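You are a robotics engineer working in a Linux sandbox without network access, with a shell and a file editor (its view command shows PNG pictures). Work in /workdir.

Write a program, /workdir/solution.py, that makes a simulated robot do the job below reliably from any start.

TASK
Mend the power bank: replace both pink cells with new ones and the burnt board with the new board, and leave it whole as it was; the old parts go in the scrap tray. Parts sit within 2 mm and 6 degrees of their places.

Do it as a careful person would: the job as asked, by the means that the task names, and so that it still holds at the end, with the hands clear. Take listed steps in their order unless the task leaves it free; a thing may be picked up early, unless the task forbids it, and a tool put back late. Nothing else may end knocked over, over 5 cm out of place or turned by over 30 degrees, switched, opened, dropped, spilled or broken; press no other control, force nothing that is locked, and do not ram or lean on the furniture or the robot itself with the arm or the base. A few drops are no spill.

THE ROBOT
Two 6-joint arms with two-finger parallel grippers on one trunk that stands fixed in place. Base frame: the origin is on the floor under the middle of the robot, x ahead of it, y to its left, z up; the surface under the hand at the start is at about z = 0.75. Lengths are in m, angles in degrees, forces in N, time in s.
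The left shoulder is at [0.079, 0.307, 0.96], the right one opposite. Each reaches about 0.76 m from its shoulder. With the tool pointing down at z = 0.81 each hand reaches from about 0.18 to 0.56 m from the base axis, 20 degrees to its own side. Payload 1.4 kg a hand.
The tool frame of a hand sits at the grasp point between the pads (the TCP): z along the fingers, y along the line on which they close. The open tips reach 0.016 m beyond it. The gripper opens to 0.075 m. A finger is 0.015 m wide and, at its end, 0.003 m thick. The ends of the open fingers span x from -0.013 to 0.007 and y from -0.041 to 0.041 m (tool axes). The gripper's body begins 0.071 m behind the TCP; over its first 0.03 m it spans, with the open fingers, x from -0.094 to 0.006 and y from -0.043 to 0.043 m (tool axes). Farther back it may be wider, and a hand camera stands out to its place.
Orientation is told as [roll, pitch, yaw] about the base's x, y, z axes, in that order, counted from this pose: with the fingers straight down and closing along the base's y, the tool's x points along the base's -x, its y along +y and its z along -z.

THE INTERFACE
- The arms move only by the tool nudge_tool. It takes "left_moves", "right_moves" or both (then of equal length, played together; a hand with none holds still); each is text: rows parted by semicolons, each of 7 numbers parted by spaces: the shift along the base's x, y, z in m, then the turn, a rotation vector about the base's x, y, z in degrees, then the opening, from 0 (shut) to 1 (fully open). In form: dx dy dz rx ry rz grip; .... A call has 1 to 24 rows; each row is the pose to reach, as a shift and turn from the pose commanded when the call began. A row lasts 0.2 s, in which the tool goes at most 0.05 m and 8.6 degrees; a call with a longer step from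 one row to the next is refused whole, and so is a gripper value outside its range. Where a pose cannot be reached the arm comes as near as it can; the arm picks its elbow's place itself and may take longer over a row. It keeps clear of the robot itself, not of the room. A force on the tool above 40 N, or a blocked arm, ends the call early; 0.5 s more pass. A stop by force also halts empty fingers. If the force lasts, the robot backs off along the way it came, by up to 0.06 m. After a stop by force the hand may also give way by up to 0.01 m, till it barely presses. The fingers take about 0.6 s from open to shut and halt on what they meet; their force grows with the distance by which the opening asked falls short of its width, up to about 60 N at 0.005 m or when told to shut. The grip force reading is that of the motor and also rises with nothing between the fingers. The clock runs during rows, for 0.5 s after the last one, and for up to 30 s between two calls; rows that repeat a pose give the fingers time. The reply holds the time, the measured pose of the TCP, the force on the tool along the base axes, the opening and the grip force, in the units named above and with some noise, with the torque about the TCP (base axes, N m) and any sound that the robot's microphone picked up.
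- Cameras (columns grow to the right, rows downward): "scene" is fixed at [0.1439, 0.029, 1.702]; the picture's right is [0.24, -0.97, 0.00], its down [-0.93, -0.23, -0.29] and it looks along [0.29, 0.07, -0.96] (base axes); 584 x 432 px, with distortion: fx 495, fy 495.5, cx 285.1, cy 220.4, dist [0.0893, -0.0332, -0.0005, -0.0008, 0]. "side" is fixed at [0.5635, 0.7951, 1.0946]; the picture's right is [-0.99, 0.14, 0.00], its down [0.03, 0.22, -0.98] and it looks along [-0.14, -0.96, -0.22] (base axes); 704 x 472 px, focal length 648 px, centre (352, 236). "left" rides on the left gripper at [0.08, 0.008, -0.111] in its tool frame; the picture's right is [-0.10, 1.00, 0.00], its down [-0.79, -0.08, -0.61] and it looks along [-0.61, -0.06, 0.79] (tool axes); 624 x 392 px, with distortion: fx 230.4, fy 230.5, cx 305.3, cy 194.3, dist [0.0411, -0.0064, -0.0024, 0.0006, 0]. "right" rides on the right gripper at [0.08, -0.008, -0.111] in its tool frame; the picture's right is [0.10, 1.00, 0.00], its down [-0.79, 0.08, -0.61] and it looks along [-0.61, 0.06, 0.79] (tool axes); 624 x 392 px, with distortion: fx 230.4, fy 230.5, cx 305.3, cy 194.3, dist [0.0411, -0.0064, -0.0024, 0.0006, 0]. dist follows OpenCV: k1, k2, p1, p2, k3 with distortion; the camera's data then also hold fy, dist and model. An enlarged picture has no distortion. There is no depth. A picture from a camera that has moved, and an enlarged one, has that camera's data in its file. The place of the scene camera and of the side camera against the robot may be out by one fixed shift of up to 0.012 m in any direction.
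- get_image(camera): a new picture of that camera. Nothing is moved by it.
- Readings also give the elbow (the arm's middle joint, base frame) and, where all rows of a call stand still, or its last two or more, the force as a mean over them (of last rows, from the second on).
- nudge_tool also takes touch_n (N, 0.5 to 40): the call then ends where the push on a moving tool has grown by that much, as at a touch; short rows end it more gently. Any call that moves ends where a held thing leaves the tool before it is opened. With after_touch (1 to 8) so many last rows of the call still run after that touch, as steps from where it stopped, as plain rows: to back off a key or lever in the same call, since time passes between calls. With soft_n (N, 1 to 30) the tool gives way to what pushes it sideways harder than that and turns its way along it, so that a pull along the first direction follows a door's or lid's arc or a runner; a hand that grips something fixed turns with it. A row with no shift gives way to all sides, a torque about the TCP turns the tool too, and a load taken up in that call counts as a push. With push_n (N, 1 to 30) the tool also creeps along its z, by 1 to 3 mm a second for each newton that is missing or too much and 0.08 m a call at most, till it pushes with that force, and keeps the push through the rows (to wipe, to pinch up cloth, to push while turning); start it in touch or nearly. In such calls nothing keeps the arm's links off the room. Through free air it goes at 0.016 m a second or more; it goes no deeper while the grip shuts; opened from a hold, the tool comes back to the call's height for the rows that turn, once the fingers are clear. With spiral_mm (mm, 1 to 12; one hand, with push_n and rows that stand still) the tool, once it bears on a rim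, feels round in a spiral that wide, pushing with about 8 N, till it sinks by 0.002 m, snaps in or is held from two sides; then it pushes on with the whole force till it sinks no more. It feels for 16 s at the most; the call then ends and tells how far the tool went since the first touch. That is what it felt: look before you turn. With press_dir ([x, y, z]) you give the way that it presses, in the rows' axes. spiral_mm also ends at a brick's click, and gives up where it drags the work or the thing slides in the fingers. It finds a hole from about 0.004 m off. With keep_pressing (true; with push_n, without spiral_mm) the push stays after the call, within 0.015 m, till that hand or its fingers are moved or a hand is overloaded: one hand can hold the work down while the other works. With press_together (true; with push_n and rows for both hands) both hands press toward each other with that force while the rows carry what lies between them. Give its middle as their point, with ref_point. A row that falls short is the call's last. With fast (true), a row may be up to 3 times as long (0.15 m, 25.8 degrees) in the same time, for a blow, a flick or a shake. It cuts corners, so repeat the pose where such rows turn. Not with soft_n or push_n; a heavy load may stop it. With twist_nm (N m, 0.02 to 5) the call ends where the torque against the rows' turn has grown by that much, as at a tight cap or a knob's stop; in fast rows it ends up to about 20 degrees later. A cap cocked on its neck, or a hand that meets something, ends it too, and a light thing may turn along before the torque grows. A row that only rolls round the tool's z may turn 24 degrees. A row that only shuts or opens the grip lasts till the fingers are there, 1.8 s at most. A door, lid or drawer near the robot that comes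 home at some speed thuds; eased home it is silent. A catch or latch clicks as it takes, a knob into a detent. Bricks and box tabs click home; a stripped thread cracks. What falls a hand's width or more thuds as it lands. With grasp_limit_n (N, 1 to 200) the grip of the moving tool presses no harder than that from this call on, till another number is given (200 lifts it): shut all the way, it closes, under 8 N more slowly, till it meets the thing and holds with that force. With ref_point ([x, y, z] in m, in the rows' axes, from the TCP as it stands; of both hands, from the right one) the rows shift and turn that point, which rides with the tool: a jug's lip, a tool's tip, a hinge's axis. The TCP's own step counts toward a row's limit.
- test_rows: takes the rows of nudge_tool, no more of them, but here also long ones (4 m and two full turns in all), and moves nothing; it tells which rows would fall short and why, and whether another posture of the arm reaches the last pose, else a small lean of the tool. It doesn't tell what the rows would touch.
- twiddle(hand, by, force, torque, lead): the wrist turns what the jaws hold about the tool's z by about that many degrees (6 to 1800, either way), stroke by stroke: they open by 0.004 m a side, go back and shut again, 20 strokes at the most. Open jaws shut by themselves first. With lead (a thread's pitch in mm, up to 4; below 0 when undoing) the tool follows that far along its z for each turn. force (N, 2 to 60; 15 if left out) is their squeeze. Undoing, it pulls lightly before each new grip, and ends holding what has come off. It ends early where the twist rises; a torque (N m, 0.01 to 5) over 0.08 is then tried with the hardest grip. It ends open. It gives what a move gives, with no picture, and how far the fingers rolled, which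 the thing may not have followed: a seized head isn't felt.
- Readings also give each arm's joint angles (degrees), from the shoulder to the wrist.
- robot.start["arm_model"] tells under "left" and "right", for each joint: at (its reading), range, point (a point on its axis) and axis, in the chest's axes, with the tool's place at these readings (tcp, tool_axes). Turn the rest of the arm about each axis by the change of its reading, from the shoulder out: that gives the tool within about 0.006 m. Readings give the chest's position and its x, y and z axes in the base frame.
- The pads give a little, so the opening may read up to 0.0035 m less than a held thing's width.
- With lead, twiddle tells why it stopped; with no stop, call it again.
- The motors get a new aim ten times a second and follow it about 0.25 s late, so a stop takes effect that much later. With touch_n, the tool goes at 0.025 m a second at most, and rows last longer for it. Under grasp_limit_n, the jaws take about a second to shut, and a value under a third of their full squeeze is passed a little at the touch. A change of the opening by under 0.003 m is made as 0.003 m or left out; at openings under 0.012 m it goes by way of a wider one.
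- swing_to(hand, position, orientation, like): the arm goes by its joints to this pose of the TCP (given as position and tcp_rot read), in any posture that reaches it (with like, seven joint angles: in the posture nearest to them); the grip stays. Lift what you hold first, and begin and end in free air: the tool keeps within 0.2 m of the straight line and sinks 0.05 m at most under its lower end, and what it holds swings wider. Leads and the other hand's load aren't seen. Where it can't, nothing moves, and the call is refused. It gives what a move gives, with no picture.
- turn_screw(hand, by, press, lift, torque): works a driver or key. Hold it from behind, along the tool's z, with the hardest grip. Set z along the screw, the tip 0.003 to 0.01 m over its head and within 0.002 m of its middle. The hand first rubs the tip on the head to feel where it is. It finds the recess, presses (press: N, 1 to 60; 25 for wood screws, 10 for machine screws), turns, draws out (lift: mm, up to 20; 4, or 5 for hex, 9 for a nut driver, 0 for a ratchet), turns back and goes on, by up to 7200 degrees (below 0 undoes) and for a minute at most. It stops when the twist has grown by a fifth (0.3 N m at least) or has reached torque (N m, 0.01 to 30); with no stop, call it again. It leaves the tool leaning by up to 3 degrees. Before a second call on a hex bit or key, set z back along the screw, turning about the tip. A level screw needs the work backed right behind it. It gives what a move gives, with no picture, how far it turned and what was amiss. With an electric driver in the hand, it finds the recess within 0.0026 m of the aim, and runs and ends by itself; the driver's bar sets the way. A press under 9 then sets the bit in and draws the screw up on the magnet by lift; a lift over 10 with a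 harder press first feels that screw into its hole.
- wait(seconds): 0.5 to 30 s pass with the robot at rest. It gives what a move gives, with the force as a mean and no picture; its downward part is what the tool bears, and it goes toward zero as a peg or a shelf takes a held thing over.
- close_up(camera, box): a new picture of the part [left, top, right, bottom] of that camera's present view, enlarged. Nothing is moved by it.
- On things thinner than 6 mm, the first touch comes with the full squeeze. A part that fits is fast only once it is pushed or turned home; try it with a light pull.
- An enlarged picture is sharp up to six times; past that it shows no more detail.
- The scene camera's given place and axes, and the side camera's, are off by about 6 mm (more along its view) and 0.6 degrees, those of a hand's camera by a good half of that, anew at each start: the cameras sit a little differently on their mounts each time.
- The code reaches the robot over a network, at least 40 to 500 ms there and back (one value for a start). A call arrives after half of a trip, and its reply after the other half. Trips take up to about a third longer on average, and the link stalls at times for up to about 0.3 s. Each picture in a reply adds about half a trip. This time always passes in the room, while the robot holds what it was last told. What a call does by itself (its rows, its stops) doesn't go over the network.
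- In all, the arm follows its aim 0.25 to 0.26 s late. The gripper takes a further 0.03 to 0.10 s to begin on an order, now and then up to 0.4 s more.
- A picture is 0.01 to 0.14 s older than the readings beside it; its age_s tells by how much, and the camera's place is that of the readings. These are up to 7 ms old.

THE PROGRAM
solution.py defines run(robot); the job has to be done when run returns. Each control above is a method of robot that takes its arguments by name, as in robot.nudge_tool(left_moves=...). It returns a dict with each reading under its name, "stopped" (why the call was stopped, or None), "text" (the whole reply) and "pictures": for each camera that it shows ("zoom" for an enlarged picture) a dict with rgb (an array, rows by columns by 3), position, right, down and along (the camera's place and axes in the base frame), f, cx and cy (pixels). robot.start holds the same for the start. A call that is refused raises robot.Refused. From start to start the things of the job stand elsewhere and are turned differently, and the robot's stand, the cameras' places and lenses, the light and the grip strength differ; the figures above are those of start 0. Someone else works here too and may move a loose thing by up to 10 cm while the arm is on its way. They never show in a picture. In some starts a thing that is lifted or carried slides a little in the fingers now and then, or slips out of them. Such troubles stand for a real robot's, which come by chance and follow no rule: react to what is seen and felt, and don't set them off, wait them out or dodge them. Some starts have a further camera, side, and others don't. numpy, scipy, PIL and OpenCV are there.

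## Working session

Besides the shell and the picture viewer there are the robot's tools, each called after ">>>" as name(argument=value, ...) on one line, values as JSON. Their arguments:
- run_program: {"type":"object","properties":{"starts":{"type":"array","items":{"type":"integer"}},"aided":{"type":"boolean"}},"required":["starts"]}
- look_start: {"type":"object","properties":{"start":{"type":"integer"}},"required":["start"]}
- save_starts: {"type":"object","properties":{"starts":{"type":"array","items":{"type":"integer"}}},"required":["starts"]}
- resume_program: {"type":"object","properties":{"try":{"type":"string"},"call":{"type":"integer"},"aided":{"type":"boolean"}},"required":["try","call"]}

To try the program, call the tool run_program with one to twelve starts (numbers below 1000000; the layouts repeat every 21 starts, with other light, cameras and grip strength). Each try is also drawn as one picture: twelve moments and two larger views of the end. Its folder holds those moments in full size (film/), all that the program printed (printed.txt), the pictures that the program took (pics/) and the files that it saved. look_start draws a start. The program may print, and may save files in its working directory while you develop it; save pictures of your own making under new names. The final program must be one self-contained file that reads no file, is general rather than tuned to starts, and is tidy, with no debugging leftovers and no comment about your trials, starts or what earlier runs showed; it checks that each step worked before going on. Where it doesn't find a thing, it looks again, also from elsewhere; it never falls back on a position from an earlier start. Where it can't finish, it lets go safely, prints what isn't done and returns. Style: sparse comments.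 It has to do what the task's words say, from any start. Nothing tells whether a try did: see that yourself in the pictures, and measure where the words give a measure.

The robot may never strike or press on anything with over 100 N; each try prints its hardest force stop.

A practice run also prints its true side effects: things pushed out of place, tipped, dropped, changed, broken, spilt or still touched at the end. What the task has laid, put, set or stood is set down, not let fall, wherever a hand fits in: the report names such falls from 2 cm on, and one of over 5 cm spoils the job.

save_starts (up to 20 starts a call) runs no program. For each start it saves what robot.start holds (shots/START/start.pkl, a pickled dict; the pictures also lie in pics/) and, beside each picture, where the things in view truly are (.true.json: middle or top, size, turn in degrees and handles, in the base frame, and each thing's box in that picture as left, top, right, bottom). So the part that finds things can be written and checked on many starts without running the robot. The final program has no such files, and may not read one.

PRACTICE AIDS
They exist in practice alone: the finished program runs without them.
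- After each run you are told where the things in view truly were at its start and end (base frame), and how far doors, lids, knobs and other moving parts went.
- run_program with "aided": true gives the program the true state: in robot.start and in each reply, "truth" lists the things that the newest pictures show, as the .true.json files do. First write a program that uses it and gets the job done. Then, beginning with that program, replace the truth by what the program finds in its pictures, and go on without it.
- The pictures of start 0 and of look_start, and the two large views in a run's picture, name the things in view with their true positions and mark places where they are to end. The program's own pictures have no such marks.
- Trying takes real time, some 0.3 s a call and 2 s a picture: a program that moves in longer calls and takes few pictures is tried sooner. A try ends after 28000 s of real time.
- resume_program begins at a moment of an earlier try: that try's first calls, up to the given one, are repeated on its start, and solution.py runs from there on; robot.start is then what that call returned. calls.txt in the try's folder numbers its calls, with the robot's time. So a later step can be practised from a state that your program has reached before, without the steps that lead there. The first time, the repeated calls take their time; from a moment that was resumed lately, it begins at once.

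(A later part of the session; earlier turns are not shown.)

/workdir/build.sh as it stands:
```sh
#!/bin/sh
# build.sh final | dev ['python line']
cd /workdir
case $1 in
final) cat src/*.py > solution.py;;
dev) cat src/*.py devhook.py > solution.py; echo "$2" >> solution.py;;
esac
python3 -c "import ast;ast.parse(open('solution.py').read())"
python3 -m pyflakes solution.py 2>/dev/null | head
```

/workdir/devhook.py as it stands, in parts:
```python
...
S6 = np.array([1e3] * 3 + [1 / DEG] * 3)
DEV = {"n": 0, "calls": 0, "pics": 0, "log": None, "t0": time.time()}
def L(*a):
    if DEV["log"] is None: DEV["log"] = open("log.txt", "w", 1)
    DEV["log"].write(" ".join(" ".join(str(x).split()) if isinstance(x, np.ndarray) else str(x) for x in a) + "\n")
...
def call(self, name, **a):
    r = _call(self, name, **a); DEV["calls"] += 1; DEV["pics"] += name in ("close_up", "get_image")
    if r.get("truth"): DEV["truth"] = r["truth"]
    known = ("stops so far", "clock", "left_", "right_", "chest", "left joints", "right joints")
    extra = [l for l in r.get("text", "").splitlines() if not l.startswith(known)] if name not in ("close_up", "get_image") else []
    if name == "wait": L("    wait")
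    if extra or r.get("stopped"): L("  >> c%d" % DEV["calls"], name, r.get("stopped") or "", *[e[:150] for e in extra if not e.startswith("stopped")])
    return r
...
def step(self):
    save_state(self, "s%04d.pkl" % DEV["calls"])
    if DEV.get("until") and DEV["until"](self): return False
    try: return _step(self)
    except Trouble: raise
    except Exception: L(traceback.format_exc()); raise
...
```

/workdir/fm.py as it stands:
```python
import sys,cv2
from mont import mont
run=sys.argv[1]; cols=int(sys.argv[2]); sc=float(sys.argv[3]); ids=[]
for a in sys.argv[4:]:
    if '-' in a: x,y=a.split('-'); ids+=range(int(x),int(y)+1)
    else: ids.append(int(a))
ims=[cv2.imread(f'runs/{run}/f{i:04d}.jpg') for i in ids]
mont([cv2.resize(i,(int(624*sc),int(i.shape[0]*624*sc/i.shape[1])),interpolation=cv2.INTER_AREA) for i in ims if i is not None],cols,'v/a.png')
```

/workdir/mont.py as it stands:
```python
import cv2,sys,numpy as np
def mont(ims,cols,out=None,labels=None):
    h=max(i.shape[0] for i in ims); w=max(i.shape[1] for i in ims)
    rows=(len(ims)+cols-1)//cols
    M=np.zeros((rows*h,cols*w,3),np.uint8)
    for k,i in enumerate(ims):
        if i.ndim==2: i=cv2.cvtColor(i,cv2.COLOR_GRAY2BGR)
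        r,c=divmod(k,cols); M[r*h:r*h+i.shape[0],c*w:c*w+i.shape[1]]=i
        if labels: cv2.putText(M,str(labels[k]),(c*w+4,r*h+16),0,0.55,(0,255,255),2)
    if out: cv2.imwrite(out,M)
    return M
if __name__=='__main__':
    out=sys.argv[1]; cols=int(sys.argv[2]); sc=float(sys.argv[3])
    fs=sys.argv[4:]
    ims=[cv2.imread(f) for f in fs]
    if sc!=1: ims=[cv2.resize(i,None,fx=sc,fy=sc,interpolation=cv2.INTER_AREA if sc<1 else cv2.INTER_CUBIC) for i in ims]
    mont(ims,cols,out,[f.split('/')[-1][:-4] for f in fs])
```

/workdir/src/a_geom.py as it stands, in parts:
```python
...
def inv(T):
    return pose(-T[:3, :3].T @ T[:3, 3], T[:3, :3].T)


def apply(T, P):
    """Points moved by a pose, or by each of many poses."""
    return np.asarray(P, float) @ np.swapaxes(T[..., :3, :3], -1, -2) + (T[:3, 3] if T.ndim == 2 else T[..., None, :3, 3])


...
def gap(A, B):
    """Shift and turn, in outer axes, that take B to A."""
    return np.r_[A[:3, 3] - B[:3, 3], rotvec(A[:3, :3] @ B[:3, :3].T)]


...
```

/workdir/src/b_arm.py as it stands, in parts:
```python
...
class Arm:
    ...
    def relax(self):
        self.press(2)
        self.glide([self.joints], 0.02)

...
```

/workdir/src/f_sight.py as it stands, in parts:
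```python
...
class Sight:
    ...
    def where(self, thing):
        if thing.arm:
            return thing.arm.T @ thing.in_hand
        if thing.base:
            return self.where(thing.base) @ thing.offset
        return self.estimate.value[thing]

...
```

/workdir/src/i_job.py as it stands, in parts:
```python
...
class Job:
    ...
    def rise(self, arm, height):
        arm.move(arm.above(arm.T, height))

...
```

```bash
cd /workdir && python3 fm.py 052_start110 3 1.0 70 72 73 79 81 82; python3 - <<'E'
import cv2
a=cv2.imread('/workdir/runs/052_start110/film/07_531s.png'); print(a.shape)
cv2.imwrite('/workdir/v/b.png',cv2.resize(a[:250,300:584],None,fx=3,fy=3,interpolation=cv2.INTER_CUBIC))
E
```

```text
(400, 640, 3)
```

View /workdir/v/a.png

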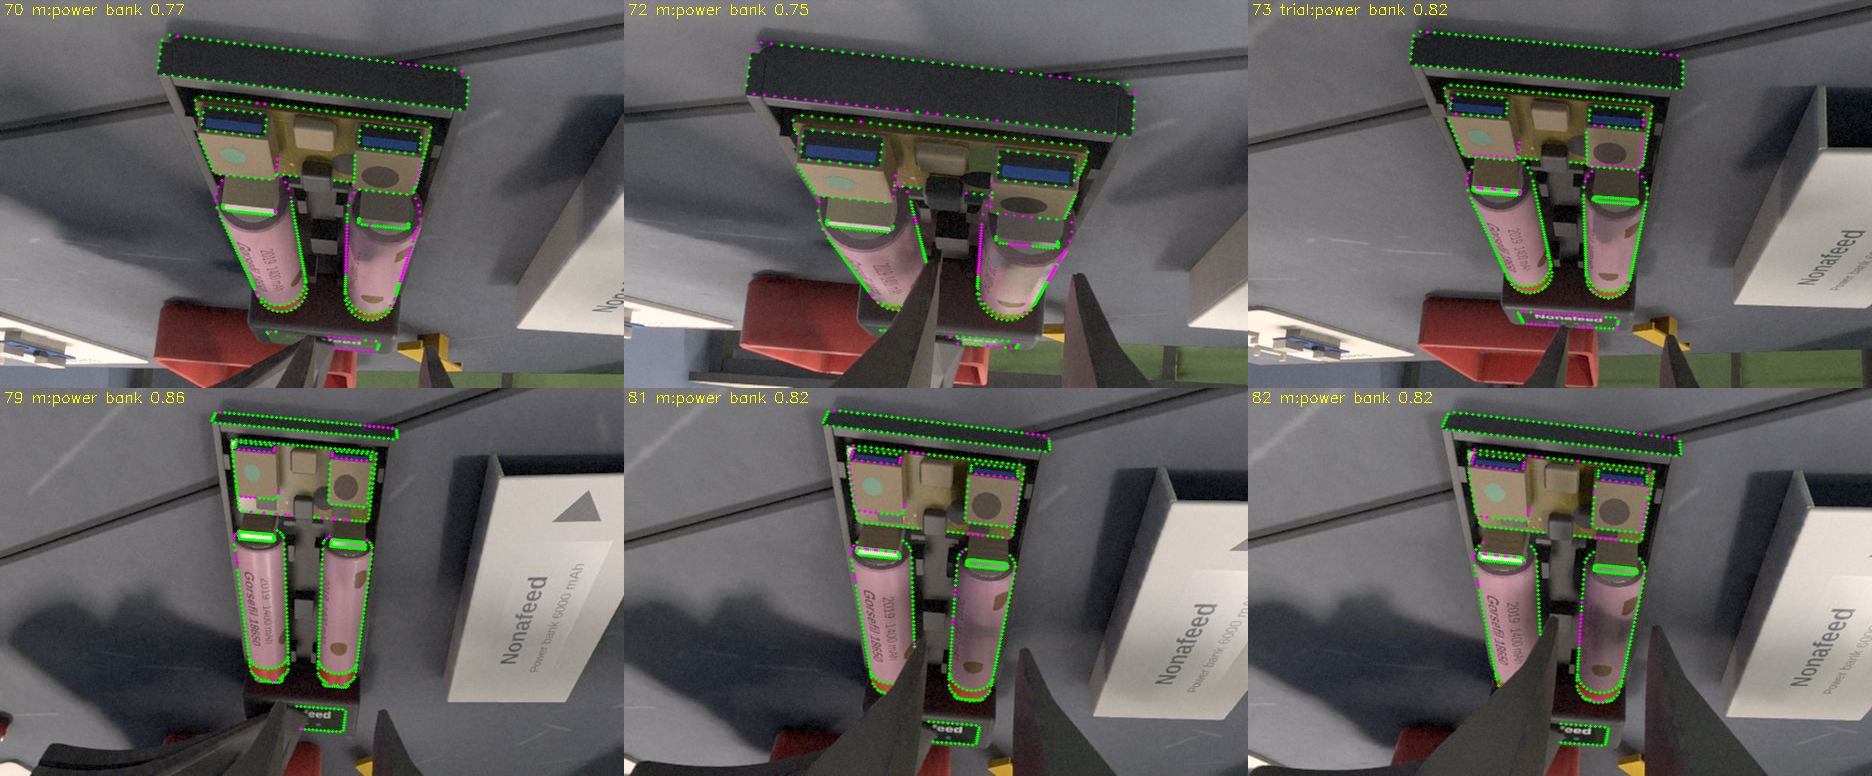

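View /workdir/v/b.png

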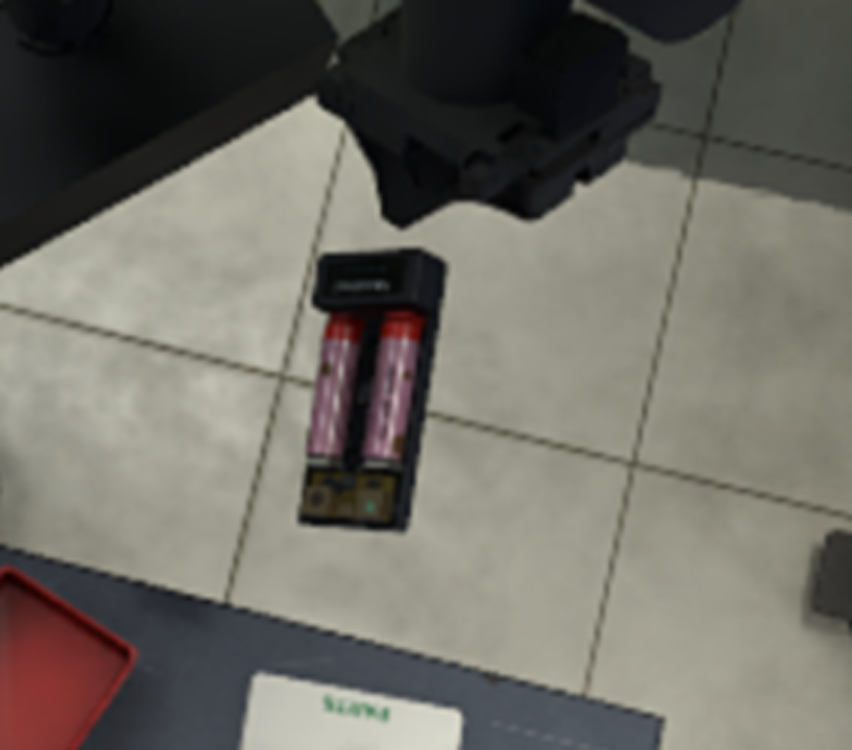

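```bash
cd /workdir && cat >> devhook.py <<'E'
def shot(job, tag):
    for cam in ("left", "right", "scene", "side"):
        try: cv2.imwrite("x_%s_%s.jpg" % (tag, cam), job.link.call("get_image", camera=cam)["pictures"][cam]["rgb"][:, :, ::-1])
        except Exception: pass
_glide = Arm.glide
def glide(self, *a, **k):
    fr = sys._getframe(1)
    try: _glide(self, *a, **k)
    finally:
        if fr.f_code.co_name == "pull_out" and DEV.get("pulls"):
            j = DEV["job"]; h = j.holder
            L("    lift", fr.f_locals.get("lift"), gap(self.T, fr.f_locals["start"]) * S6, "w %.1f" % self.width, "F", self.force,
              "| holder", apply(inv(j.sight.where(j.case)), apply(h.T, (0, 0, 0.016))) * 1e3, "w %.1f" % h.width)
Arm.glide = glide
E
cat > x.txt <<'E'
DEV["keep"]=1; DEV["pulls"]=1; DEV["resume"]="/workdir/runs/052_start110/s0295.pkl"
def exp(j):
    try: j.step()
    except Trouble as e: L(e)
    shot(j,"a"); r=j.sight.arms["right"]; h=j.holder
    j.rise(r,40); shot(j,"b"); h.relax(); L(apply(inv(j.sight.where(j.case)), apply(h.T, (0, 0, 0.016))) * 1e3, h.width); shot(j,"c"); j.rise(h,18); L(apply(inv(j.sight.where(j.case)), apply(h.T, (0, 0, 0.016))) * 1e3, h.width); shot(j,"d")
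DEV["exp"]=exp
E
./build.sh dev "$(cat x.txt)"
```

```text
(no output)
```

>>> resume_program(try="052_start110", call=295, aided=true)

```text
start 110: the program ran to its end; ended at 528 s after 60 calls; force stops 0; side effects: none; picture: runs/053_start110/film.png
truly, at the start (base frame, m): power bank case middle [0.444, -0.125, 0.763], turned 178.0 degrees; new board middle [0.527, 0.183, 0.766], turned -131.0 degrees; new green cell middle [0.582, 0.08, 0.759], turned 164.0 degrees; new green cell middle [0.632, 0.134, 0.759], turned -23.0 degrees; white power bank lid middle [0.458, -0.125, 0.768], turned 178.0 degrees; scrap tray top [0.392, 0.08, 0.754], turned -154.0 degrees; large water bottle middle [0.366, -0.325, 0.907], turned -95.0 degrees; red scrap tray middle [0.392, 0.08, 0.765], turned -154.0 degrees; clear swing hood middle [0.473, -0.505, 0.943], turned to -0.0 degrees (shut 0.0, open 72.0); white glue spreader middle [0.629, -0.22, 0.753], turned -127.0 degrees; tall black gift box lid middle [0.563, -0.472, 0.946], turned -135.0 degrees; blue swing-hood box middle [0.482, -0.512, 0.912], turned -135.0 degrees; tall black gift box middle [0.563, -0.472, 0.92], turned -135.0 degrees; white spares tray middle [0.544, 0.221, 0.756], turned -131.0 degrees; glue tin lid middle [0.686, -0.262, 0.767], turned -135.0 degrees; warmer switch middle [0.637, 0.019, 0.783], slid to -0.0 (shut 0.0, open 0.016)
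truly, at the end (base frame, m): power bank case middle [0.426, -0.092, 0.763], turned 113.0 degrees; new board middle [0.527, 0.183, 0.766], turned -131.0 degrees; new green cell middle [0.582, 0.08, 0.759], turned 164.0 degrees; new green cell middle [0.632, 0.134, 0.759], turned -23.0 degrees; yellow cell clip middle [0.326, 0.007, 0.757], turned 61.0 degrees; white power bank lid middle [0.344, -0.138, 0.759], turned -60.0 degrees; pink cell middle [0.411, -0.098, 0.763], turned 113.0 degrees; pink cell middle [0.441, -0.086, 0.763], turned 113.0 degrees; burnt board middle [0.446, -0.139, 0.763], turned 113.0 degrees; scrap tray top [0.392, 0.08, 0.754], turned -154.0 degrees; red scrap tray middle [0.392, 0.08, 0.765], turned -154.0 degrees; large water bottle middle [0.366, -0.325, 0.907], turned -95.0 degrees; warmer switch middle [0.637, 0.019, 0.783], slid to -0.0 (shut 0.0, open 0.016); white glue spreader middle [0.629, -0.22, 0.753], turned -127.0 degrees; white spares tray middle [0.544, 0.221, 0.756], turned -131.0 degrees; glue tin lid middle [0.686, -0.262, 0.767], turned -135.0 degrees
truly, parts that move: clear swing hood turns from 0 (shut) to 72 (open) degrees: -0 at the start, -0 to -0 on the way, -0 at the end; warmer switch slides from 0 (shut) to 16 (open) mm: -0 at the start, -0 to -0 on the way, -0 at the end; watch bracelet end turns from 0 (shut) to 100 (open) degrees: -0 at the start, -0 to -0 on the way, -0 at the end
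troubles 1 calls 355 pics 23 real 320 cpu 7
```

```bash
cd /workdir && ./lg 053_start110 1 40 | grep -v "^AT\|^  way"; python3 - <<'E'
import cv2,glob
from mont import mont
r='runs/053_start110/'
ims=[cv2.imread(r+'x_%s_%s.jpg'%(t,c)) for c in ('left','right') for t in 'abd']
mont([i for i in ims if i is not None],3,'v/a.png')
E
```

```text
PULL_OUT c295 pink cell [right cost 7.6 A tilt -18 roll 0/0 last [401.  77.] 26]
HOLD_CASE c295 left [57. -7.] 60 
  down [ 2.6 -0.7 -0.2 -0.8 -0.3 -0.2] q [25. 55. 89. 12. 37. 32.] F [-0.1 -1.1 -1.2]
  press 22  -> [-0.3 1.8 -6. 1.1 -0.2 0.3] over 113
  down [ 0. -0.3 0.8 -0.1 0.1 -0.3] q [ 28. 41. 95. 42. 73. -87.] F [ 0.2 0. -1.6]
  grip 0 -> 16.8
    lift 8 [-0.2 -0.8 0.3 -0. 0.1 -0.1] w 16.8 F [-0.4 -0.4 2.6] | holder [46.1 -2.9 21.2] w 0.0
    lift 16 [-1. -0.7 0.9 -0.2 0.2 -0. ] w 16.8 F [-1.1 -0.9 6.4] | holder [46.1 -2.9 21.2] w 0.0
    lift 24 [-1. -1. 2.5 -0.3 0.5 0.1] w 16.8 F [-1.4 -1.1 8.8] | holder [46.4 -4. 21.6] w 0.0
    lift 32 [-1.1 -1.4 4.4 -0.5 0.6 0.1] w 16.8 F [-1.9 -1.4 11.7] | holder [46. -2.8 21.9] w 0.0
    lift 40 [-1.5 -2. 8.8 -0.7 1. 0.2] w 16.8 F [-1.9 -1.4 12.6] | holder [46.3 -2.4 23. ] w 0.0
    lift 48 [-2.8 -2.8 20.7 -1. 1.1 0.2] w 16.8 F [-1.4 -0.9 10.8] | holder [46.2 -0.9 25.9] w 0.0
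    lift 48 [-1.5 -3.5 0.2 -0.9 0.1 -0.2] w 16.8 F [ 0.3 0.8 -1.4] | holder [43.3 -2.2 21.4] w 0.0
  grip 31 -> 30.6
  !! c335 the pink cell did not come loose
the pink cell did not come loose
[41.2 0.2 28. ] 0.0
[41.7 0.7 43.5] 0.0
BOTTLE [ 356. -324. 750.]
```

View /workdir/v/a.png

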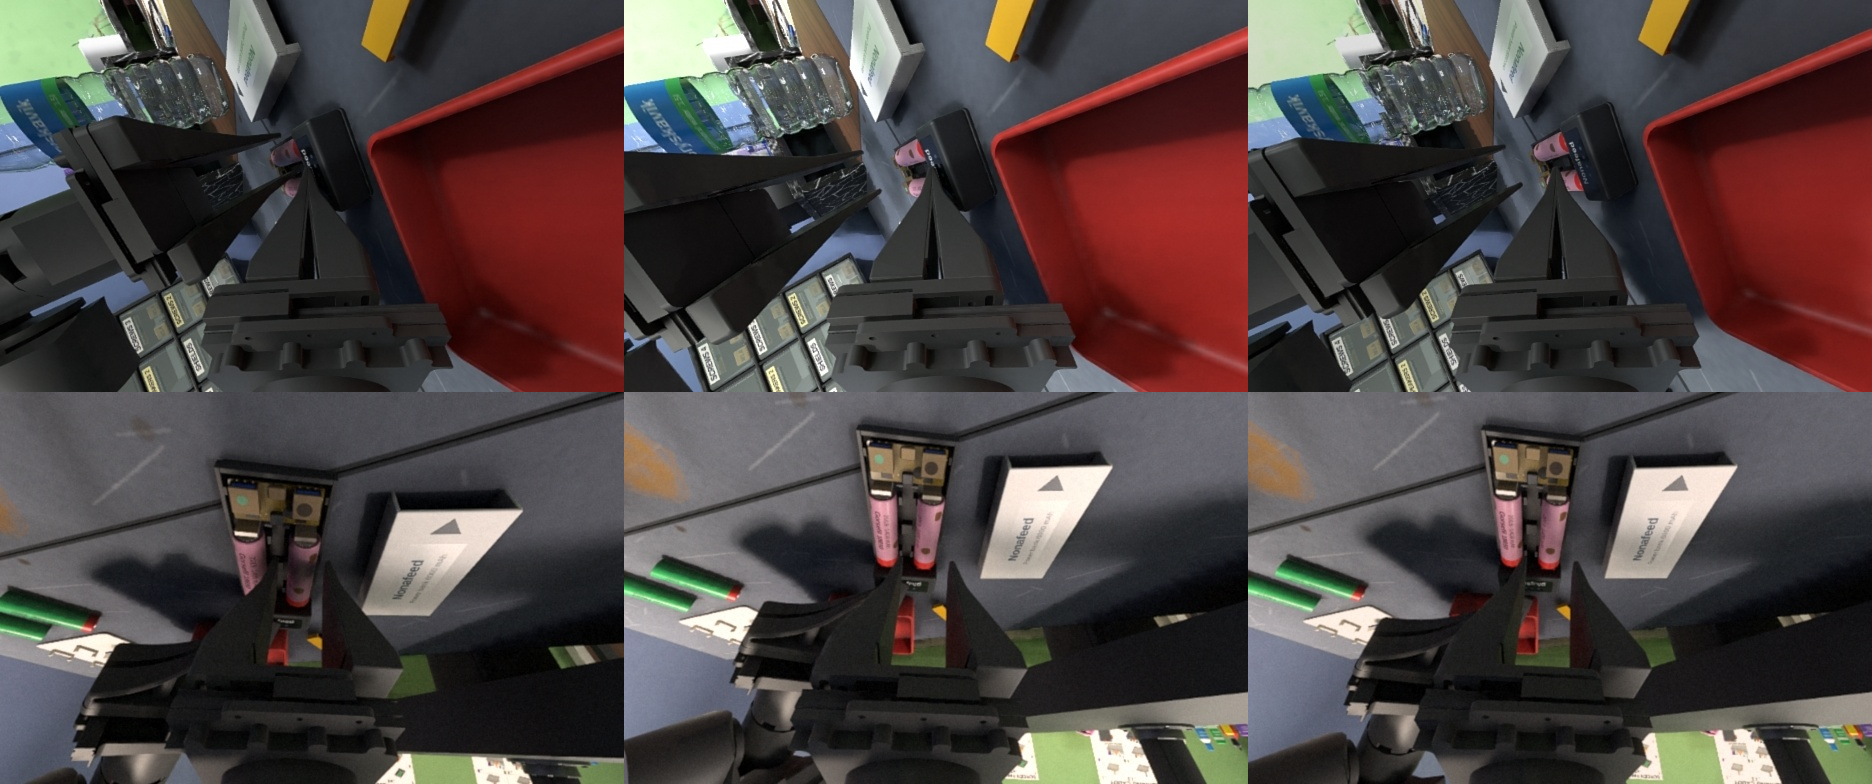

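```bash
cd /workdir && grep -c "did not come loose" runs/04[4-9]*/log.txt runs/050*/log.txt runs/052*/log.txt | grep -v ":0"; grep -c "PULL_OUT" runs/046*/log.txt runs/047*/log.txt runs/050*/log.txt | awk -F: '{s+=$2} END {print s}'; ./build.sh dev 'DEV["keep"]=1; DEV["pulls"]=1'; cat sm
```

```text
runs/052_start110/log.txt:2
179
#!/bin/sh
# sm runprefix : troubles per run
for d in $(ls -d runs/$1_start* | sort -t t -k3 -n); do echo "== $d: $(grep -c '^P[IU][CL]' $d/log.txt) picks, $(grep -c 'TRUE' $d/log.txt) puts"; grep -n '!!\|Traceback\|Error\|^FIND\|^PUSH_AG\|^LAY' $d/log.txt | head -${2:-8} | cut -c1-130; done
```

>>> run_program(starts=[126,127,128,129,130,131,132,133], aided=true)

```text
start 126: the program ran to its end; ended at 1107 s after 769 calls; force stops 0; side effects: none; picture: runs/054_start126/film.png
truly, at the start (base frame, m): power bank case middle [0.455, -0.157, 0.763], turned -107.0 degrees; new board middle [0.521, 0.118, 0.766], turned -146.0 degrees; new green cell middle [0.629, 0.052, 0.759], turned 116.0 degrees; new green cell middle [0.519, -0.003, 0.759], turned 127.0 degrees; white power bank lid middle [0.46, -0.144, 0.768], turned -107.0 degrees; burnt board middle [0.471, -0.108, 0.763], turned -107.0 degrees; scrap tray top [0.368, -0.04, 0.754], turned -66.0 degrees; large water bottle middle [0.366, -0.395, 0.907], turned -95.0 degrees; blue bottle cap middle [0.366, -0.395, 1.061], turned -95.0 degrees; red scrap tray middle [0.368, -0.04, 0.765], turned -66.0 degrees; white glue spreader middle [0.629, -0.29, 0.753], turned -127.0 degrees; clear swing hood middle [0.473, -0.575, 0.943], turned to -0.0 degrees (shut 0.0, open 72.0); warmer switch middle [0.637, -0.052, 0.783], slid to -0.0 (shut 0.0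, open 0.016); tall black gift box lid middle [0.563, -0.543, 0.946], turned -135.0 degrees; blue swing-hood box middle [0.482, -0.583, 0.912], turned -135.0 degrees; tall black gift box middle [0.563, -0.543, 0.92], turned -135.0 degrees
truly, at the end (base frame, m): power bank case middle [0.469, -0.148, 0.763], turned -108.0 degrees; new board middle [0.485, -0.099, 0.763], turned -107.0 degrees; new green cell middle [0.454, -0.143, 0.763], turned -108.0 degrees; new green cell middle [0.485, -0.153, 0.763], turned -107.0 degrees; white power bank lid middle [0.474, -0.135, 0.768], turned -107.0 degrees; pink cell middle [0.373, -0.059, 0.763], turned -66.0 degrees; pink cell middle [0.409, -0.04, 0.763], turned -67.0 degrees; burnt board middle [0.344, -0.056, 0.758], turned 24.0 degrees; scrap tray top [0.371, -0.044, 0.754], turned -66.0 degrees; blue bottle cap middle [0.366, -0.395, 1.061], turned -95.0 degrees; large water bottle middle [0.366, -0.395, 0.907], turned -95.0 degrees; clear swing hood middle [0.473, -0.575, 0.943], turned to -0.0 degrees (shut 0.0, open 72.0); blue swing-hood box middle [0.482, -0.583, 0.912], turned -135.0 degrees; tall black gift box lid middle [0.563, -0.543, 0.946], turned -135.0 degrees; white lotion bottle cap middle [0.482, -0.68, 1.048], turned -108.0 degrees; steel wristwatch middle [0.35, -0.685, 0.899], turned -107.0 degrees
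truly, parts that move: clear swing hood turns from 0 (shut) to 72 (open) degrees: -0 at the start, -0 to -0 on the way, -0 at the end; warmer switch slides from 0 (shut) to 16 (open) mm: -0 at the start, -0 to -0 on the way, -0 at the end
Setback: the left arm was stopped: out of reach
The power bank is mended.
troubles 1 calls 769 pics 196 real 866 cpu 138

start 127: the program ran to its end; ended at 902 s after 565 calls; force stops 0; side effects: none; picture: runs/054_start127/film.png
truly, at the start (base frame, m): power bank case middle [0.493, 0.057, 0.763], turned -110.0 degrees; new board middle [0.467, 0.175, 0.766], turned -90.0 degrees; new green cell middle [0.404, -0.022, 0.759], turned -117.0 degrees; new green cell middle [0.518, 0.341, 0.759], turned -25.0 degrees; white power bank lid middle [0.498, 0.07, 0.768], turned -110.0 degrees; burnt board middle [0.511, 0.105, 0.763], turned -110.0 degrees; scrap tray top [0.517, -0.083, 0.754], turned 92.0 degrees; white spares tray middle [0.455, 0.215, 0.756], turned -90.0 degrees; red scrap tray middle [0.517, -0.083, 0.765], turned 92.0 degrees; warmer switch middle [0.637, 0.164, 0.783], slid to -0.0 (shut 0.0, open 0.016); large water bottle middle [0.688, -0.271, 0.907], turned -50.0 degrees; blue bottle cap middle [0.688, -0.271, 1.061], turned -50.0 degrees
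truly, at the end (base frame, m): power bank case middle [0.496, 0.061, 0.763], turned -111.0 degrees; new board middle [0.514, 0.108, 0.763], turned -111.0 degrees; new green cell middle [0.512, 0.055, 0.763], turned -111.0 degrees; new green cell middle [0.481, 0.066, 0.763], turned -111.0 degrees; white power bank lid middle [0.501, 0.074, 0.768], turned -110.0 degrees; pink cell middle [0.534, -0.07, 0.763], turned 2.0 degrees; pink cell middle [0.542, -0.112, 0.763], turned 2.0 degrees; burnt board middle [0.488, -0.087, 0.758], turned 2.0 degrees; scrap tray top [0.518, -0.084, 0.754], turned 92.0 degrees; white spares tray middle [0.455, 0.215, 0.756], turned -90.0 degrees; blue bottle cap middle [0.688, -0.271, 1.061], turned -50.0 degrees
truly, parts that move: warmer switch slides from 0 (shut) to 16 (open) mm: -0 at the start, -0 to -0 on the way, -0 at the end
The power bank is mended.
troubles 0 calls 565 pics 156 real 679 cpu 96

start 128: the program ran to its end; ended at 938 s after 622 calls; force stops 0; side effects: none; picture: runs/054_start128/film.png
truly, at the start (base frame, m): power bank case middle [0.376, -0.005, 0.763], turned -123.0 degrees; new board middle [0.374, 0.157, 0.766], turned -112.0 degrees; new green cell middle [0.463, 0.18, 0.759], turned -121.0 degrees; new green cell middle [0.494, 0.058, 0.759], turned -37.0 degrees; white power bank lid middle [0.384, 0.006, 0.768], turned -123.0 degrees; burnt board middle [0.404, 0.037, 0.763], turned -123.0 degrees; scrap tray top [0.355, -0.165, 0.754], turned -90.0 degrees; white spares tray middle [0.377, 0.198, 0.756], turned -112.0 degrees; red scrap tray middle [0.355, -0.165, 0.765], turned -90.0 degrees; warmer switch middle [0.537, 0.114, 0.783], slid to -0.0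 (shut 0.0, open 0.016); screen warmer middle [0.62, 0.18, 0.785], turned -90.0 degrees; blue opening pick middle [0.539, 0.335, 0.75], turned -81.0 degrees; blue opening pick middle [0.579, 0.336, 0.75], turned -100.0 degrees; blue bottle cap middle [0.588, -0.321, 1.061], turned -50.0 degrees; clear beaker middle [0.545, 0.455, 0.853], turned -90.0 degrees; large water bottle middle [0.588, -0.321, 0.907], turned -50.0 degrees
truly, at the end (base frame, m): power bank case middle [0.385, 0.004, 0.763], turned -122.0 degrees; new board middle [0.413, 0.047, 0.763], turned -123.0 degrees; new green cell middle [0.372, 0.012, 0.763], turned -123.0 degrees; new green cell middle [0.399, -0.005, 0.763], turned -122.0 degrees; yellow cell clip middle [0.385, 0.004, 0.767], turned -122.0 degrees; white power bank lid middle [0.393, 0.015, 0.768], turned -122.0 degrees; pink cell middle [0.361, -0.173, 0.763], turned -75.0 degrees; pink cell middle [0.329, -0.175, 0.763], turned -90.0 degrees; burnt board middle [0.4, -0.158, 0.758], turned -167.0 degrees; scrap tray top [0.357, -0.167, 0.754], turned -90.0 degrees; blue bottle cap middle [0.588, -0.321, 1.061], turned -50.0 degrees; large water bottle middle [0.588, -0.321, 0.907], turned -50.0 degrees; white spares tray middle [0.377, 0.198, 0.756], turned -112.0 degrees; red scrap tray middle [0.357, -0.167, 0.765], turned -90.0 degrees
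truly, parts that move: warmer switch slides from 0 (shut) to 16 (open) mm: -0 at the start, -0 to -0 on the way, -0 at the end
Setback: the scrap tray is not to be seen
Setback: the new cell is not to be seen
The power bank is mended.
troubles 2 calls 622 pics 180 real 724 cpu 110

start 129: the program ran to its end; ended at 842 s after 532 calls; force stops 0; side effects: none; picture: runs/054_start129/film.png
truly, at the start (base frame, m): power bank case middle [0.305, 0.038, 0.763], turned -100.0 degrees; new board middle [0.377, 0.202, 0.766], turned -112.0 degrees; new green cell middle [0.367, 0.317, 0.763], turned 39.0 degrees; new green cell middle [0.452, 0.077, 0.759], turned -78.0 degrees; white power bank lid middle [0.308, 0.051, 0.768], turned -100.0 degrees; burnt board middle [0.314, 0.088, 0.763], turned -100.0 degrees; scrap tray top [0.305, -0.115, 0.754], turned -90.0 degrees; red scrap tray middle [0.305, -0.115, 0.765], turned -90.0 degrees; white spares tray middle [0.381, 0.244, 0.756], turned -112.0 degrees; warmer switch middle [0.487, 0.164, 0.783], slid to -0.0 (shut 0.0, open 0.016); large water bottle middle [0.538, -0.271, 0.907], turned -50.0 degrees; blue bottle cap middle [0.538, -0.271, 1.061], turned -50.0 degrees; screen warmer middle [0.57, 0.23, 0.785], turned -90.0 degrees; blue opening pick middle [0.488, 0.385, 0.75], turned -81.0 degrees; blue opening pick middle [0.529, 0.386, 0.75], turned -100.0 degrees; clear beaker middle [0.495, 0.505, 0.853], turned -90.0 degrees
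truly, at the end (base frame, m): power bank case middle [0.302, 0.043, 0.763], turned -100.0 degrees; new board middle [0.311, 0.093, 0.763], turned -100.0 degrees; new green cell middle [0.318, 0.04, 0.763], turned -100.0 degrees; new green cell middle [0.286, 0.045, 0.764], turned -100.0 degrees; white power bank lid middle [0.305, 0.056, 0.768], turned -100.0 degrees; pink cell middle [0.278, -0.116, 0.763], turned -120.0 degrees; pink cell middle [0.339, -0.132, 0.763], turned -121.0 degrees; burnt board middle [0.317, -0.124, 0.758], turned -30.0 degrees; scrap tray top [0.307, -0.117, 0.754], turned -90.0 degrees; blue bottle cap middle [0.538, -0.271, 1.061], turned -50.0 degrees; large water bottle middle [0.538, -0.271, 0.907], turned -50.0 degrees; clear beaker middle [0.495, 0.505, 0.853], turned -90.0 degrees; white spares tray middle [0.382, 0.244, 0.756], turned -112.0 degrees; antistatic brush middle [0.418, 0.599, 0.804], turned -86.0 degrees; red scrap tray middle [0.307, -0.117, 0.765], turned -90.0 degrees; blue opening pick middle [0.488, 0.385, 0.75], turned -81.0 degrees
truly, parts that move: warmer switch slides from 0 (shut) to 16 (open) mm: -0 at the start, -0 to -0 on the way, -0 at the end
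Setback: something is in the way of the burnt board
The power bank is mended.
troubles 1 calls 532 pics 140 real 658 cpu 95

start 130: the program ran to its end; ended at 1016 s after 633 calls; force stops 0; side effects: none; picture: runs/054_start130/film.png
truly, at the start (base frame, m): power bank case middle [0.473, -0.01, 0.763], turned -79.0 degrees; new board middle [0.477, 0.146, 0.766], turned -85.0 degrees; new green cell middle [0.387, 0.316, 0.759], turned 132.0 degrees; new green cell middle [0.401, 0.153, 0.763], turned 162.0 degrees; white power bank lid middle [0.47, 0.004, 0.768], turned -79.0 degrees; burnt board middle [0.464, 0.04, 0.763], turned -79.0 degrees; scrap tray top [0.612, -0.086, 0.754], turned -46.0 degrees; white spares tray middle [0.462, 0.185, 0.756], turned -85.0 degrees; red scrap tray middle [0.612, -0.086, 0.765], turned -46.0 degrees; warmer switch middle [0.637, 0.114, 0.783], slid to -0.0 (shut 0.0, open 0.016); large water bottle middle [0.688, -0.321, 0.907], turned -50.0 degrees; blue bottle cap middle [0.688, -0.321, 1.061], turned -50.0 degrees
truly, at the end (base frame, m): power bank case middle [0.466, -0.012, 0.763], turned -81.0 degrees; new board middle [0.458, 0.038, 0.763], turned -82.0 degrees; new green cell middle [0.45, -0.015, 0.763], turned -81.0 degrees; new green cell middle [0.482, -0.01, 0.763], turned -81.0 degrees; white power bank lid middle [0.464, 0.002, 0.768], turned -81.0 degrees; pink cell middle [0.629, -0.064, 0.763], turned -15.0 degrees; pink cell middle [0.606, -0.111, 0.763], turned -15.0 degrees; burnt board middle [0.613, -0.085, 0.758], turned 75.0 degrees; scrap tray top [0.615, -0.085, 0.754], turned -46.0 degrees; blue bottle cap middle [0.688, -0.321, 1.061], turned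 -50.0 degrees; white spares tray middle [0.462, 0.185, 0.756], turned -85.0 degrees
truly, parts that move: warmer switch slides from 0 (shut) to 16 (open) mm: -0 at the start, -0 to -0 on the way, -0 at the end
Setback: the pink cell is not to be seen
The power bank is mended.
troubles 1 calls 633 pics 168 real 743 cpu 106

start 131: the program ran to its end; ended at 1019 s after 708 calls; force stops 0; side effects: none; picture: runs/054_start131/film.png
truly, at the start (base frame, m): power bank case middle [0.444, -0.125, 0.763], turned 178.0 degrees; new board middle [0.527, 0.183, 0.766], turned -131.0 degrees; new green cell middle [0.582, 0.08, 0.759], turned 164.0 degrees; new green cell middle [0.632, 0.135, 0.759], turned -23.0 degrees; white power bank lid middle [0.458, -0.125, 0.768], turned 178.0 degrees; burnt board middle [0.495, -0.127, 0.763], turned 178.0 degrees; scrap tray top [0.392, 0.08, 0.754], turned -154.0 degrees; large water bottle middle [0.366, -0.324, 0.907], turned -95.0 degrees; blue bottle cap middle [0.366, -0.324, 1.061], turned -95.0 degrees; red scrap tray middle [0.392, 0.08, 0.765], turned -154.0 degrees; clear swing hood middle [0.474, -0.504, 0.943], turned to -0.0 degrees (shut 0.0, open 72.0); white spares tray middle [0.544, 0.222, 0.756], turned -131.0 degrees; white glue spreader middle [0.629, -0.219, 0.753], turned -127.0 degrees; blue swing-hood box middle [0.482, -0.512, 0.912], turned -135.0 degrees; tall black gift box lid middle [0.563, -0.472, 0.946], turned -135.0 degrees; tall black gift box middle [0.563, -0.472, 0.92], turned -135.0 degrees
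truly, at the end (base frame, m): power bank case middle [0.445, -0.119, 0.763], turned -177.0 degrees; new board middle [0.496, -0.116, 0.763], turned -176.0 degrees; new green cell middle [0.444, -0.103, 0.763], turned -177.0 degrees; new green cell middle [0.446, -0.135, 0.763], turned -177.0 degrees; yellow cell clip middle [0.445, -0.119, 0.767], turned -177.0 degrees; white power bank lid middle [0.459, -0.118, 0.768], turned -177.0 degrees; pink cell middle [0.394, 0.055, 0.763], turned 20.0 degrees; pink cell middle [0.374, 0.087, 0.763], turned 18.0 degrees; burnt board middle [0.365, 0.108, 0.758], turned -72.0 degrees; scrap tray top [0.372, 0.079, 0.754], turned -162.0 degrees; blue bottle cap middle [0.366, -0.324, 1.061], turned -95.0 degrees; large water bottle middle [0.366, -0.324, 0.907], turned -95.0 degrees; clear swing hood middle [0.474, -0.504, 0.943], turned to -0.0 degrees (shut 0.0, open 72.0); white lotion bottle cap middle [0.482, -0.609, 1.048], turned -108.0 degrees; blue swing-hood box middle [0.482, -0.512, 0.912], turned -135.0 degrees; steel wristwatch middle [0.35, -0.615, 0.899], turned -107.0 degrees
truly, parts that move: clear swing hood turns from 0 (shut) to 72 (open) degrees: -0 at the start, -0 to -0 on the way, -0 at the end; warmer switch slides from 0 (shut) to 16 (open) mm: -0 at the start, -0 to -0 on the way, -0 at the end; watch bracelet end turns from 0 (shut) to 100 (open) degrees: -0 at the start, -0 to -0 on the way, -0 at the end
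Setback: the right arm was stopped: out of reach
Setback: the new cell slipped from the fingers
Setback: something is in the way of the power bank
Setback: something is in the way of the power bank
Setback: the power bank slipped from the fingers
The power bank is mended.
troubles 5 calls 708 pics 177 real 826 cpu 127

start 132: the program ran to its end; ended at 1249 s after 653 calls; force stops 0; side effects: none; picture: runs/054_start132/film.png
truly, at the start (base frame, m): power bank case middle [0.523, -0.149, 0.763], turned -100.0 degrees; new board middle [0.62, 0.11, 0.766], turned -144.0 degrees; new green cell middle [0.469, 0.116, 0.759], turned -133.0 degrees; new green cell middle [0.618, -0.069, 0.759], turned -55.0 degrees; white power bank lid middle [0.525, -0.135, 0.768], turned -100.0 degrees; burnt board middle [0.532, -0.098, 0.763], turned -100.0 degrees; scrap tray top [0.426, -0.041, 0.754], turned 126.0 degrees; large water bottle middle [0.436, -0.325, 0.907], turned -95.0 degrees; blue bottle cap middle [0.436, -0.325, 1.061], turned -95.0 degrees; red scrap tray middle [0.426, -0.041, 0.765], turned 126.0 degrees; clear swing hood middle [0.544, -0.505, 0.943], turned to -0.0 degrees (shut 0.0, open 72.0); blue swing-hood box middle [0.552, -0.512, 0.912], turned -135.0 degrees; tall black gift box lid middle [0.634, -0.472, 0.946], turned -135.0 degrees; tall black gift box middle [0.634, -0.472, 0.92], turned -135.0 degrees; steel wristwatch middle [0.42, -0.615, 0.899], turned -107.0 degrees; white glue spreader middle [0.7, -0.22, 0.753], turned -127.0 degrees
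truly, at the end (base frame, m): power bank case middle [0.534, -0.162, 0.763], turned -100.0 degrees; new board middle [0.543, -0.112, 0.763], turned -101.0 degrees; new green cell middle [0.55, -0.165, 0.763], turned -100.0 degrees; new green cell middle [0.518, -0.159, 0.763], turned -100.0 degrees; white power bank lid middle [0.536, -0.148, 0.768], turned -100.0 degrees; pink cell middle [0.465, -0.012, 0.763], turned -54.0 degrees; pink cell middle [0.421, -0.053, 0.763], turned -70.0 degrees; burnt board middle [0.448, -0.028, 0.758], turned 36.0 degrees; scrap tray top [0.433, -0.037, 0.754], turned 125.0 degrees; blue bottle cap middle [0.436, -0.325, 1.061], turned -95.0 degrees; large water bottle middle [0.436, -0.325, 0.907], turned -95.0 degrees; clear swing hood middle [0.544, -0.505, 0.943], turned to -0.0 degrees (shut 0.0, open 72.0); steel wristwatch middle [0.42, -0.615, 0.899], turned -107.0 degrees; white lotion bottle cap middle [0.553, -0.609, 1.048], turned -108.0 degrees; blue swing-hood box middle [0.552, -0.512, 0.912], turned -135.0 degrees; watch bracelet end middle [0.451, -0.624, 0.897], turned to -0.0 degrees (shut 0.0, open 100.0)
truly, parts that move: clear swing hood turns from 0 (shut) to 72 (open) degrees: -0 at the start, -0 to -0 on the way, -0 at the end; watch bracelet end turns from 0 (shut) to 100 (open) degrees: -0 at the start, -0 to -0 on the way, -0 at the end; warmer switch slides from 0 (shut) to 16 (open) mm: -0 at the start, -0 to -0 on the way, -0 at the end
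The power bank is mended.
troubles 0 calls 653 pics 174 real 870 cpu 132

start 133: the program ran to its end; ended at 891 s after 587 calls; force stops 0; side effects: none; picture: runs/054_start133/film.png
truly, at the start (base frame, m): power bank case middle [0.364, -0.06, 0.763], turned -72.0 degrees; new board middle [0.394, 0.13, 0.766], turned -86.0 degrees; new green cell middle [0.585, -0.128, 0.759], turned -151.0 degrees; new green cell middle [0.268, 0.153, 0.759], turned 97.0 degrees; white power bank lid middle [0.359, -0.047, 0.768], turned -72.0 degrees; scrap tray top [0.355, -0.215, 0.754], turned -90.0 degrees; red scrap tray middle [0.355, -0.215, 0.765], turned -90.0 degrees; white spares tray middle [0.379, 0.169, 0.756], turned -86.0 degrees; large water bottle middle [0.588, -0.371, 0.907], turned -50.0 degrees; blue bottle cap middle [0.588, -0.371, 1.061], turned -50.0 degrees; warmer switch middle [0.537, 0.064, 0.783], slid to -0.0 (shut 0.0, open 0.016); screen warmer middle [0.62, 0.13, 0.785], turned -90.0 degrees; blue opening pick middle [0.539, 0.285, 0.75], turned -81.0 degrees
truly, at the end (base frame, m): power bank case middle [0.358, -0.058, 0.763], turned -72.0 degrees; new board middle [0.342, -0.01, 0.763], turned -72.0 degrees; new green cell middle [0.342, -0.063, 0.763], turned -72.0 degrees; new green cell middle [0.373, -0.053, 0.763], turned -72.0 degrees; white power bank lid middle [0.354, -0.045, 0.768], turned -72.0 degrees; pink cell middle [0.328, -0.22, 0.763], turned -90.0 degrees; pink cell middle [0.394, -0.224, 0.763], turned -90.0 degrees; burnt board middle [0.366, -0.229, 0.758], turned -15.0 degrees; scrap tray top [0.356, -0.217, 0.754], turned -90.0 degrees; blue bottle cap middle [0.588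, -0.371, 1.061], turned -50.0 degrees; red scrap tray middle [0.356, -0.217, 0.765], turned -90.0 degrees; clear beaker middle [0.545, 0.405, 0.853], turned -90.0 degrees; large water bottle middle [0.588, -0.371, 0.907], turned -50.0 degrees; antistatic brush middle [0.468, 0.499, 0.804], turned -86.0 degrees; white spares tray middle [0.379, 0.169, 0.756], turned -86.0 degrees
truly, parts that move: warmer switch slides from 0 (shut) to 16 (open) mm: -0 at the start, -0 to -0 on the way, -0 at the end
The power bank is mended.
troubles 0 calls 587 pics 160 real 684 cpu 99
```

```bash
cd /workdir && cat > t21.py <<'E'
import glob,re,sys
for lg in sorted(glob.glob('runs/%s*/log.txt'%sys.argv[1])):
    L=open(lg).read().split('\n'); cur=None
    for i,l in enumerate(L):
        if l.startswith('PULL_OUT'): cur=re.match(r'PULL_OUT c\d+ (.*) \[(\w+) cost ([\d.]+) \w tilt (-?\d+)',l); prev=None; popped=False; press=None; out=[]
        if cur and l.startswith('  press') and press is None: press=l.split()[1]+' over '+l.split()[-1]
        if cur and 'heard: pop' in l: popped=True
        m=re.match(r'    lift (\d+) \[(.*?)\] w ([\d.]+) F \[(.*?)\] \| holder \[(.*?)\]',l)
        if cur and m:
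            z=float(m[2].split()[2]); F=float(m[4].split()[2]); h=[float(v) for v in m[5].split()]
            if not out: h0=h
            out.append('%.1f/%.0f'%(z,F))
            if popped:
                print(lg[9:17],'%-11s'%cur[1],'%4s'%cur[4],press,'hx %.0f>%.0f'%(h0[0],h[0]),' '.join(out[-4:])); cur=None
E
python3 t21.py 054 | sort -k2,3 -s; ./sm 054
```

```text
start126 burnt board  -25 23 over 40 hx 49>49 0.6/2 8.0/2
start127 burnt board  -30 23 over 112 hx 49>49 0.4/2 8.2/2
start128 burnt board  -25 23 over 86 hx 48>48 0.9/3 10.2/2
start129 burnt board  -18 23 over 81 hx 49>49 0.4/5 10.7/3
start130 burnt board  -25 23 over 93 hx 49>49 1.1/3 13.1/1
start131 burnt board  -25 23 over 86 hx 49>49 3.5/-0
start132 burnt board  -10 23 over 57 hx 47>47 4.9/1
start133 burnt board  -40 23 over 62 hx 50>50 4.0/2
start126 cell clip    -40 18 over 37 hx 49>48 0.6/3 1.5/7 15.6/2
start127 cell clip    -30 18 over 114 hx 45>45 0.6/3 1.3/6 20.1/1
start128 cell clip    -40 18 over 90 hx 49>49 0.4/2 1.3/5 19.1/1
start129 cell clip    -40 18 over 63 hx 48>48 3.3/2
start130 cell clip    -30 18 over 83 hx 47>47 0.7/2 1.4/5 17.2/2
start131 cell clip    -35 18 over 94 hx 47>47 0.3/2 0.4/5 16.7/1
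start132 cell clip    -30 18 over 44 hx 48>48 0.6/5 11.5/3
start133 cell clip    -30 18 over 61 hx 49>49 0.5/4 9.0/2
start130 lid          -25 18 over 83 hx 47>47 0.6/4 9.2/2
start132 lid          -25 18 over 45 hx 46>46 0.2/3 8.7/2
start133 lid          -25 18 over 62 hx 45>45 0.7/3 1.0/7 20.7/2
start129 lid          -30 18 over 67 hx 45>45 0.4/4 1.1/11 17.5/4
start126 lid          -35 18 over 37 hx 48>47 1.0/2 1.4/7 19.2/2
start127 lid          -35 18 over 112 hx 46>46 0.6/2 6.9/2
start128 lid          -35 18 over 90 hx 47>47 0.8/2 1.3/6 2.0/8 27.8/1
start131 lid          -35 18 over 92 hx 46>46 0.2/2 1.0/4 20.3/-0
start126 pink cell    -40 18 over 38 hx 50>50 0.8/4 10.4/4
start126 pink cell    -45 18 over 44 hx 49>49 1.3/2
start127 pink cell    -40 18 over 96 hx 47>47 1.1/2 5.5/2
start127 pink cell    -35 18 over 96 hx 47>47 4.5/1
start128 pink cell    -35 18 over 91 hx 50>50 0.5/3 6.3/2
start128 pink cell    -30 18 over 72 hx 45>45 0.7/2 9.1/2
start129 pink cell    -40 18 over 63 hx 48>48 2.2/3
start129 pink cell    -30 18 over 64 hx 48>48 2.0/4
start130 pink cell    -40 18 over 78 hx 48>48 0.4/2 5.8/1
start130 pink cell    -40 18 over 77 hx 49>49 1.3/1 2.8/4
start131 pink cell    -18 18 over 74 hx 44>44 0.9/2 8.0/0
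start131 pink cell    -35 18 over 94 hx 50>50 2.0/8 3.4/9 8.2/11 47.8/3
start132 pink cell    -25 18 over 45 hx 48>48 0.6/4 9.1/4
start132 pink cell    -25 18 over 45 hx 48>48 1.2/4
start133 pink cell    -30 18 over 61 hx 49>49 0.9/3 10.1/3
start133 pink cell    -30 18 over 61 hx 49>49 0.9/2
== runs/054_start126: 17 picks, 5 puts
197:  !! c325 the left arm was stopped: out of reach
== runs/054_start127: 10 picks, 5 puts
== runs/054_start128: 12 picks, 5 puts
119:  !! c191 the scrap tray is not to be seen
121:FIND c192 scrap tray
162:  !! c237 the new cell is not to be seen
164:FIND c238 new cell
== runs/054_start129: 10 picks, 5 puts
247:  !! c384 something is in the way of the burnt board
== runs/054_start130: 13 picks, 5 puts
197:  !! c315 the pink cell is not to be seen
199:FIND c316 pink cell
== runs/054_start131: 14 picks, 5 puts
127:  !! c219 the right arm was stopped: out of reach
158:  !! c261 the new cell slipped from the fingers
160:FIND c262 new cell
454:  !! c691 something is in the way of the power bank
459:  !! c697 something is in the way of the power bank
464:  !! c703 the power bank slipped from the fingers
466:FIND c704 power bank
== runs/054_start132: 13 picks, 5 puts
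25:FIND c27 scrap tray
== runs/054_start133: 11 picks, 5 puts
```

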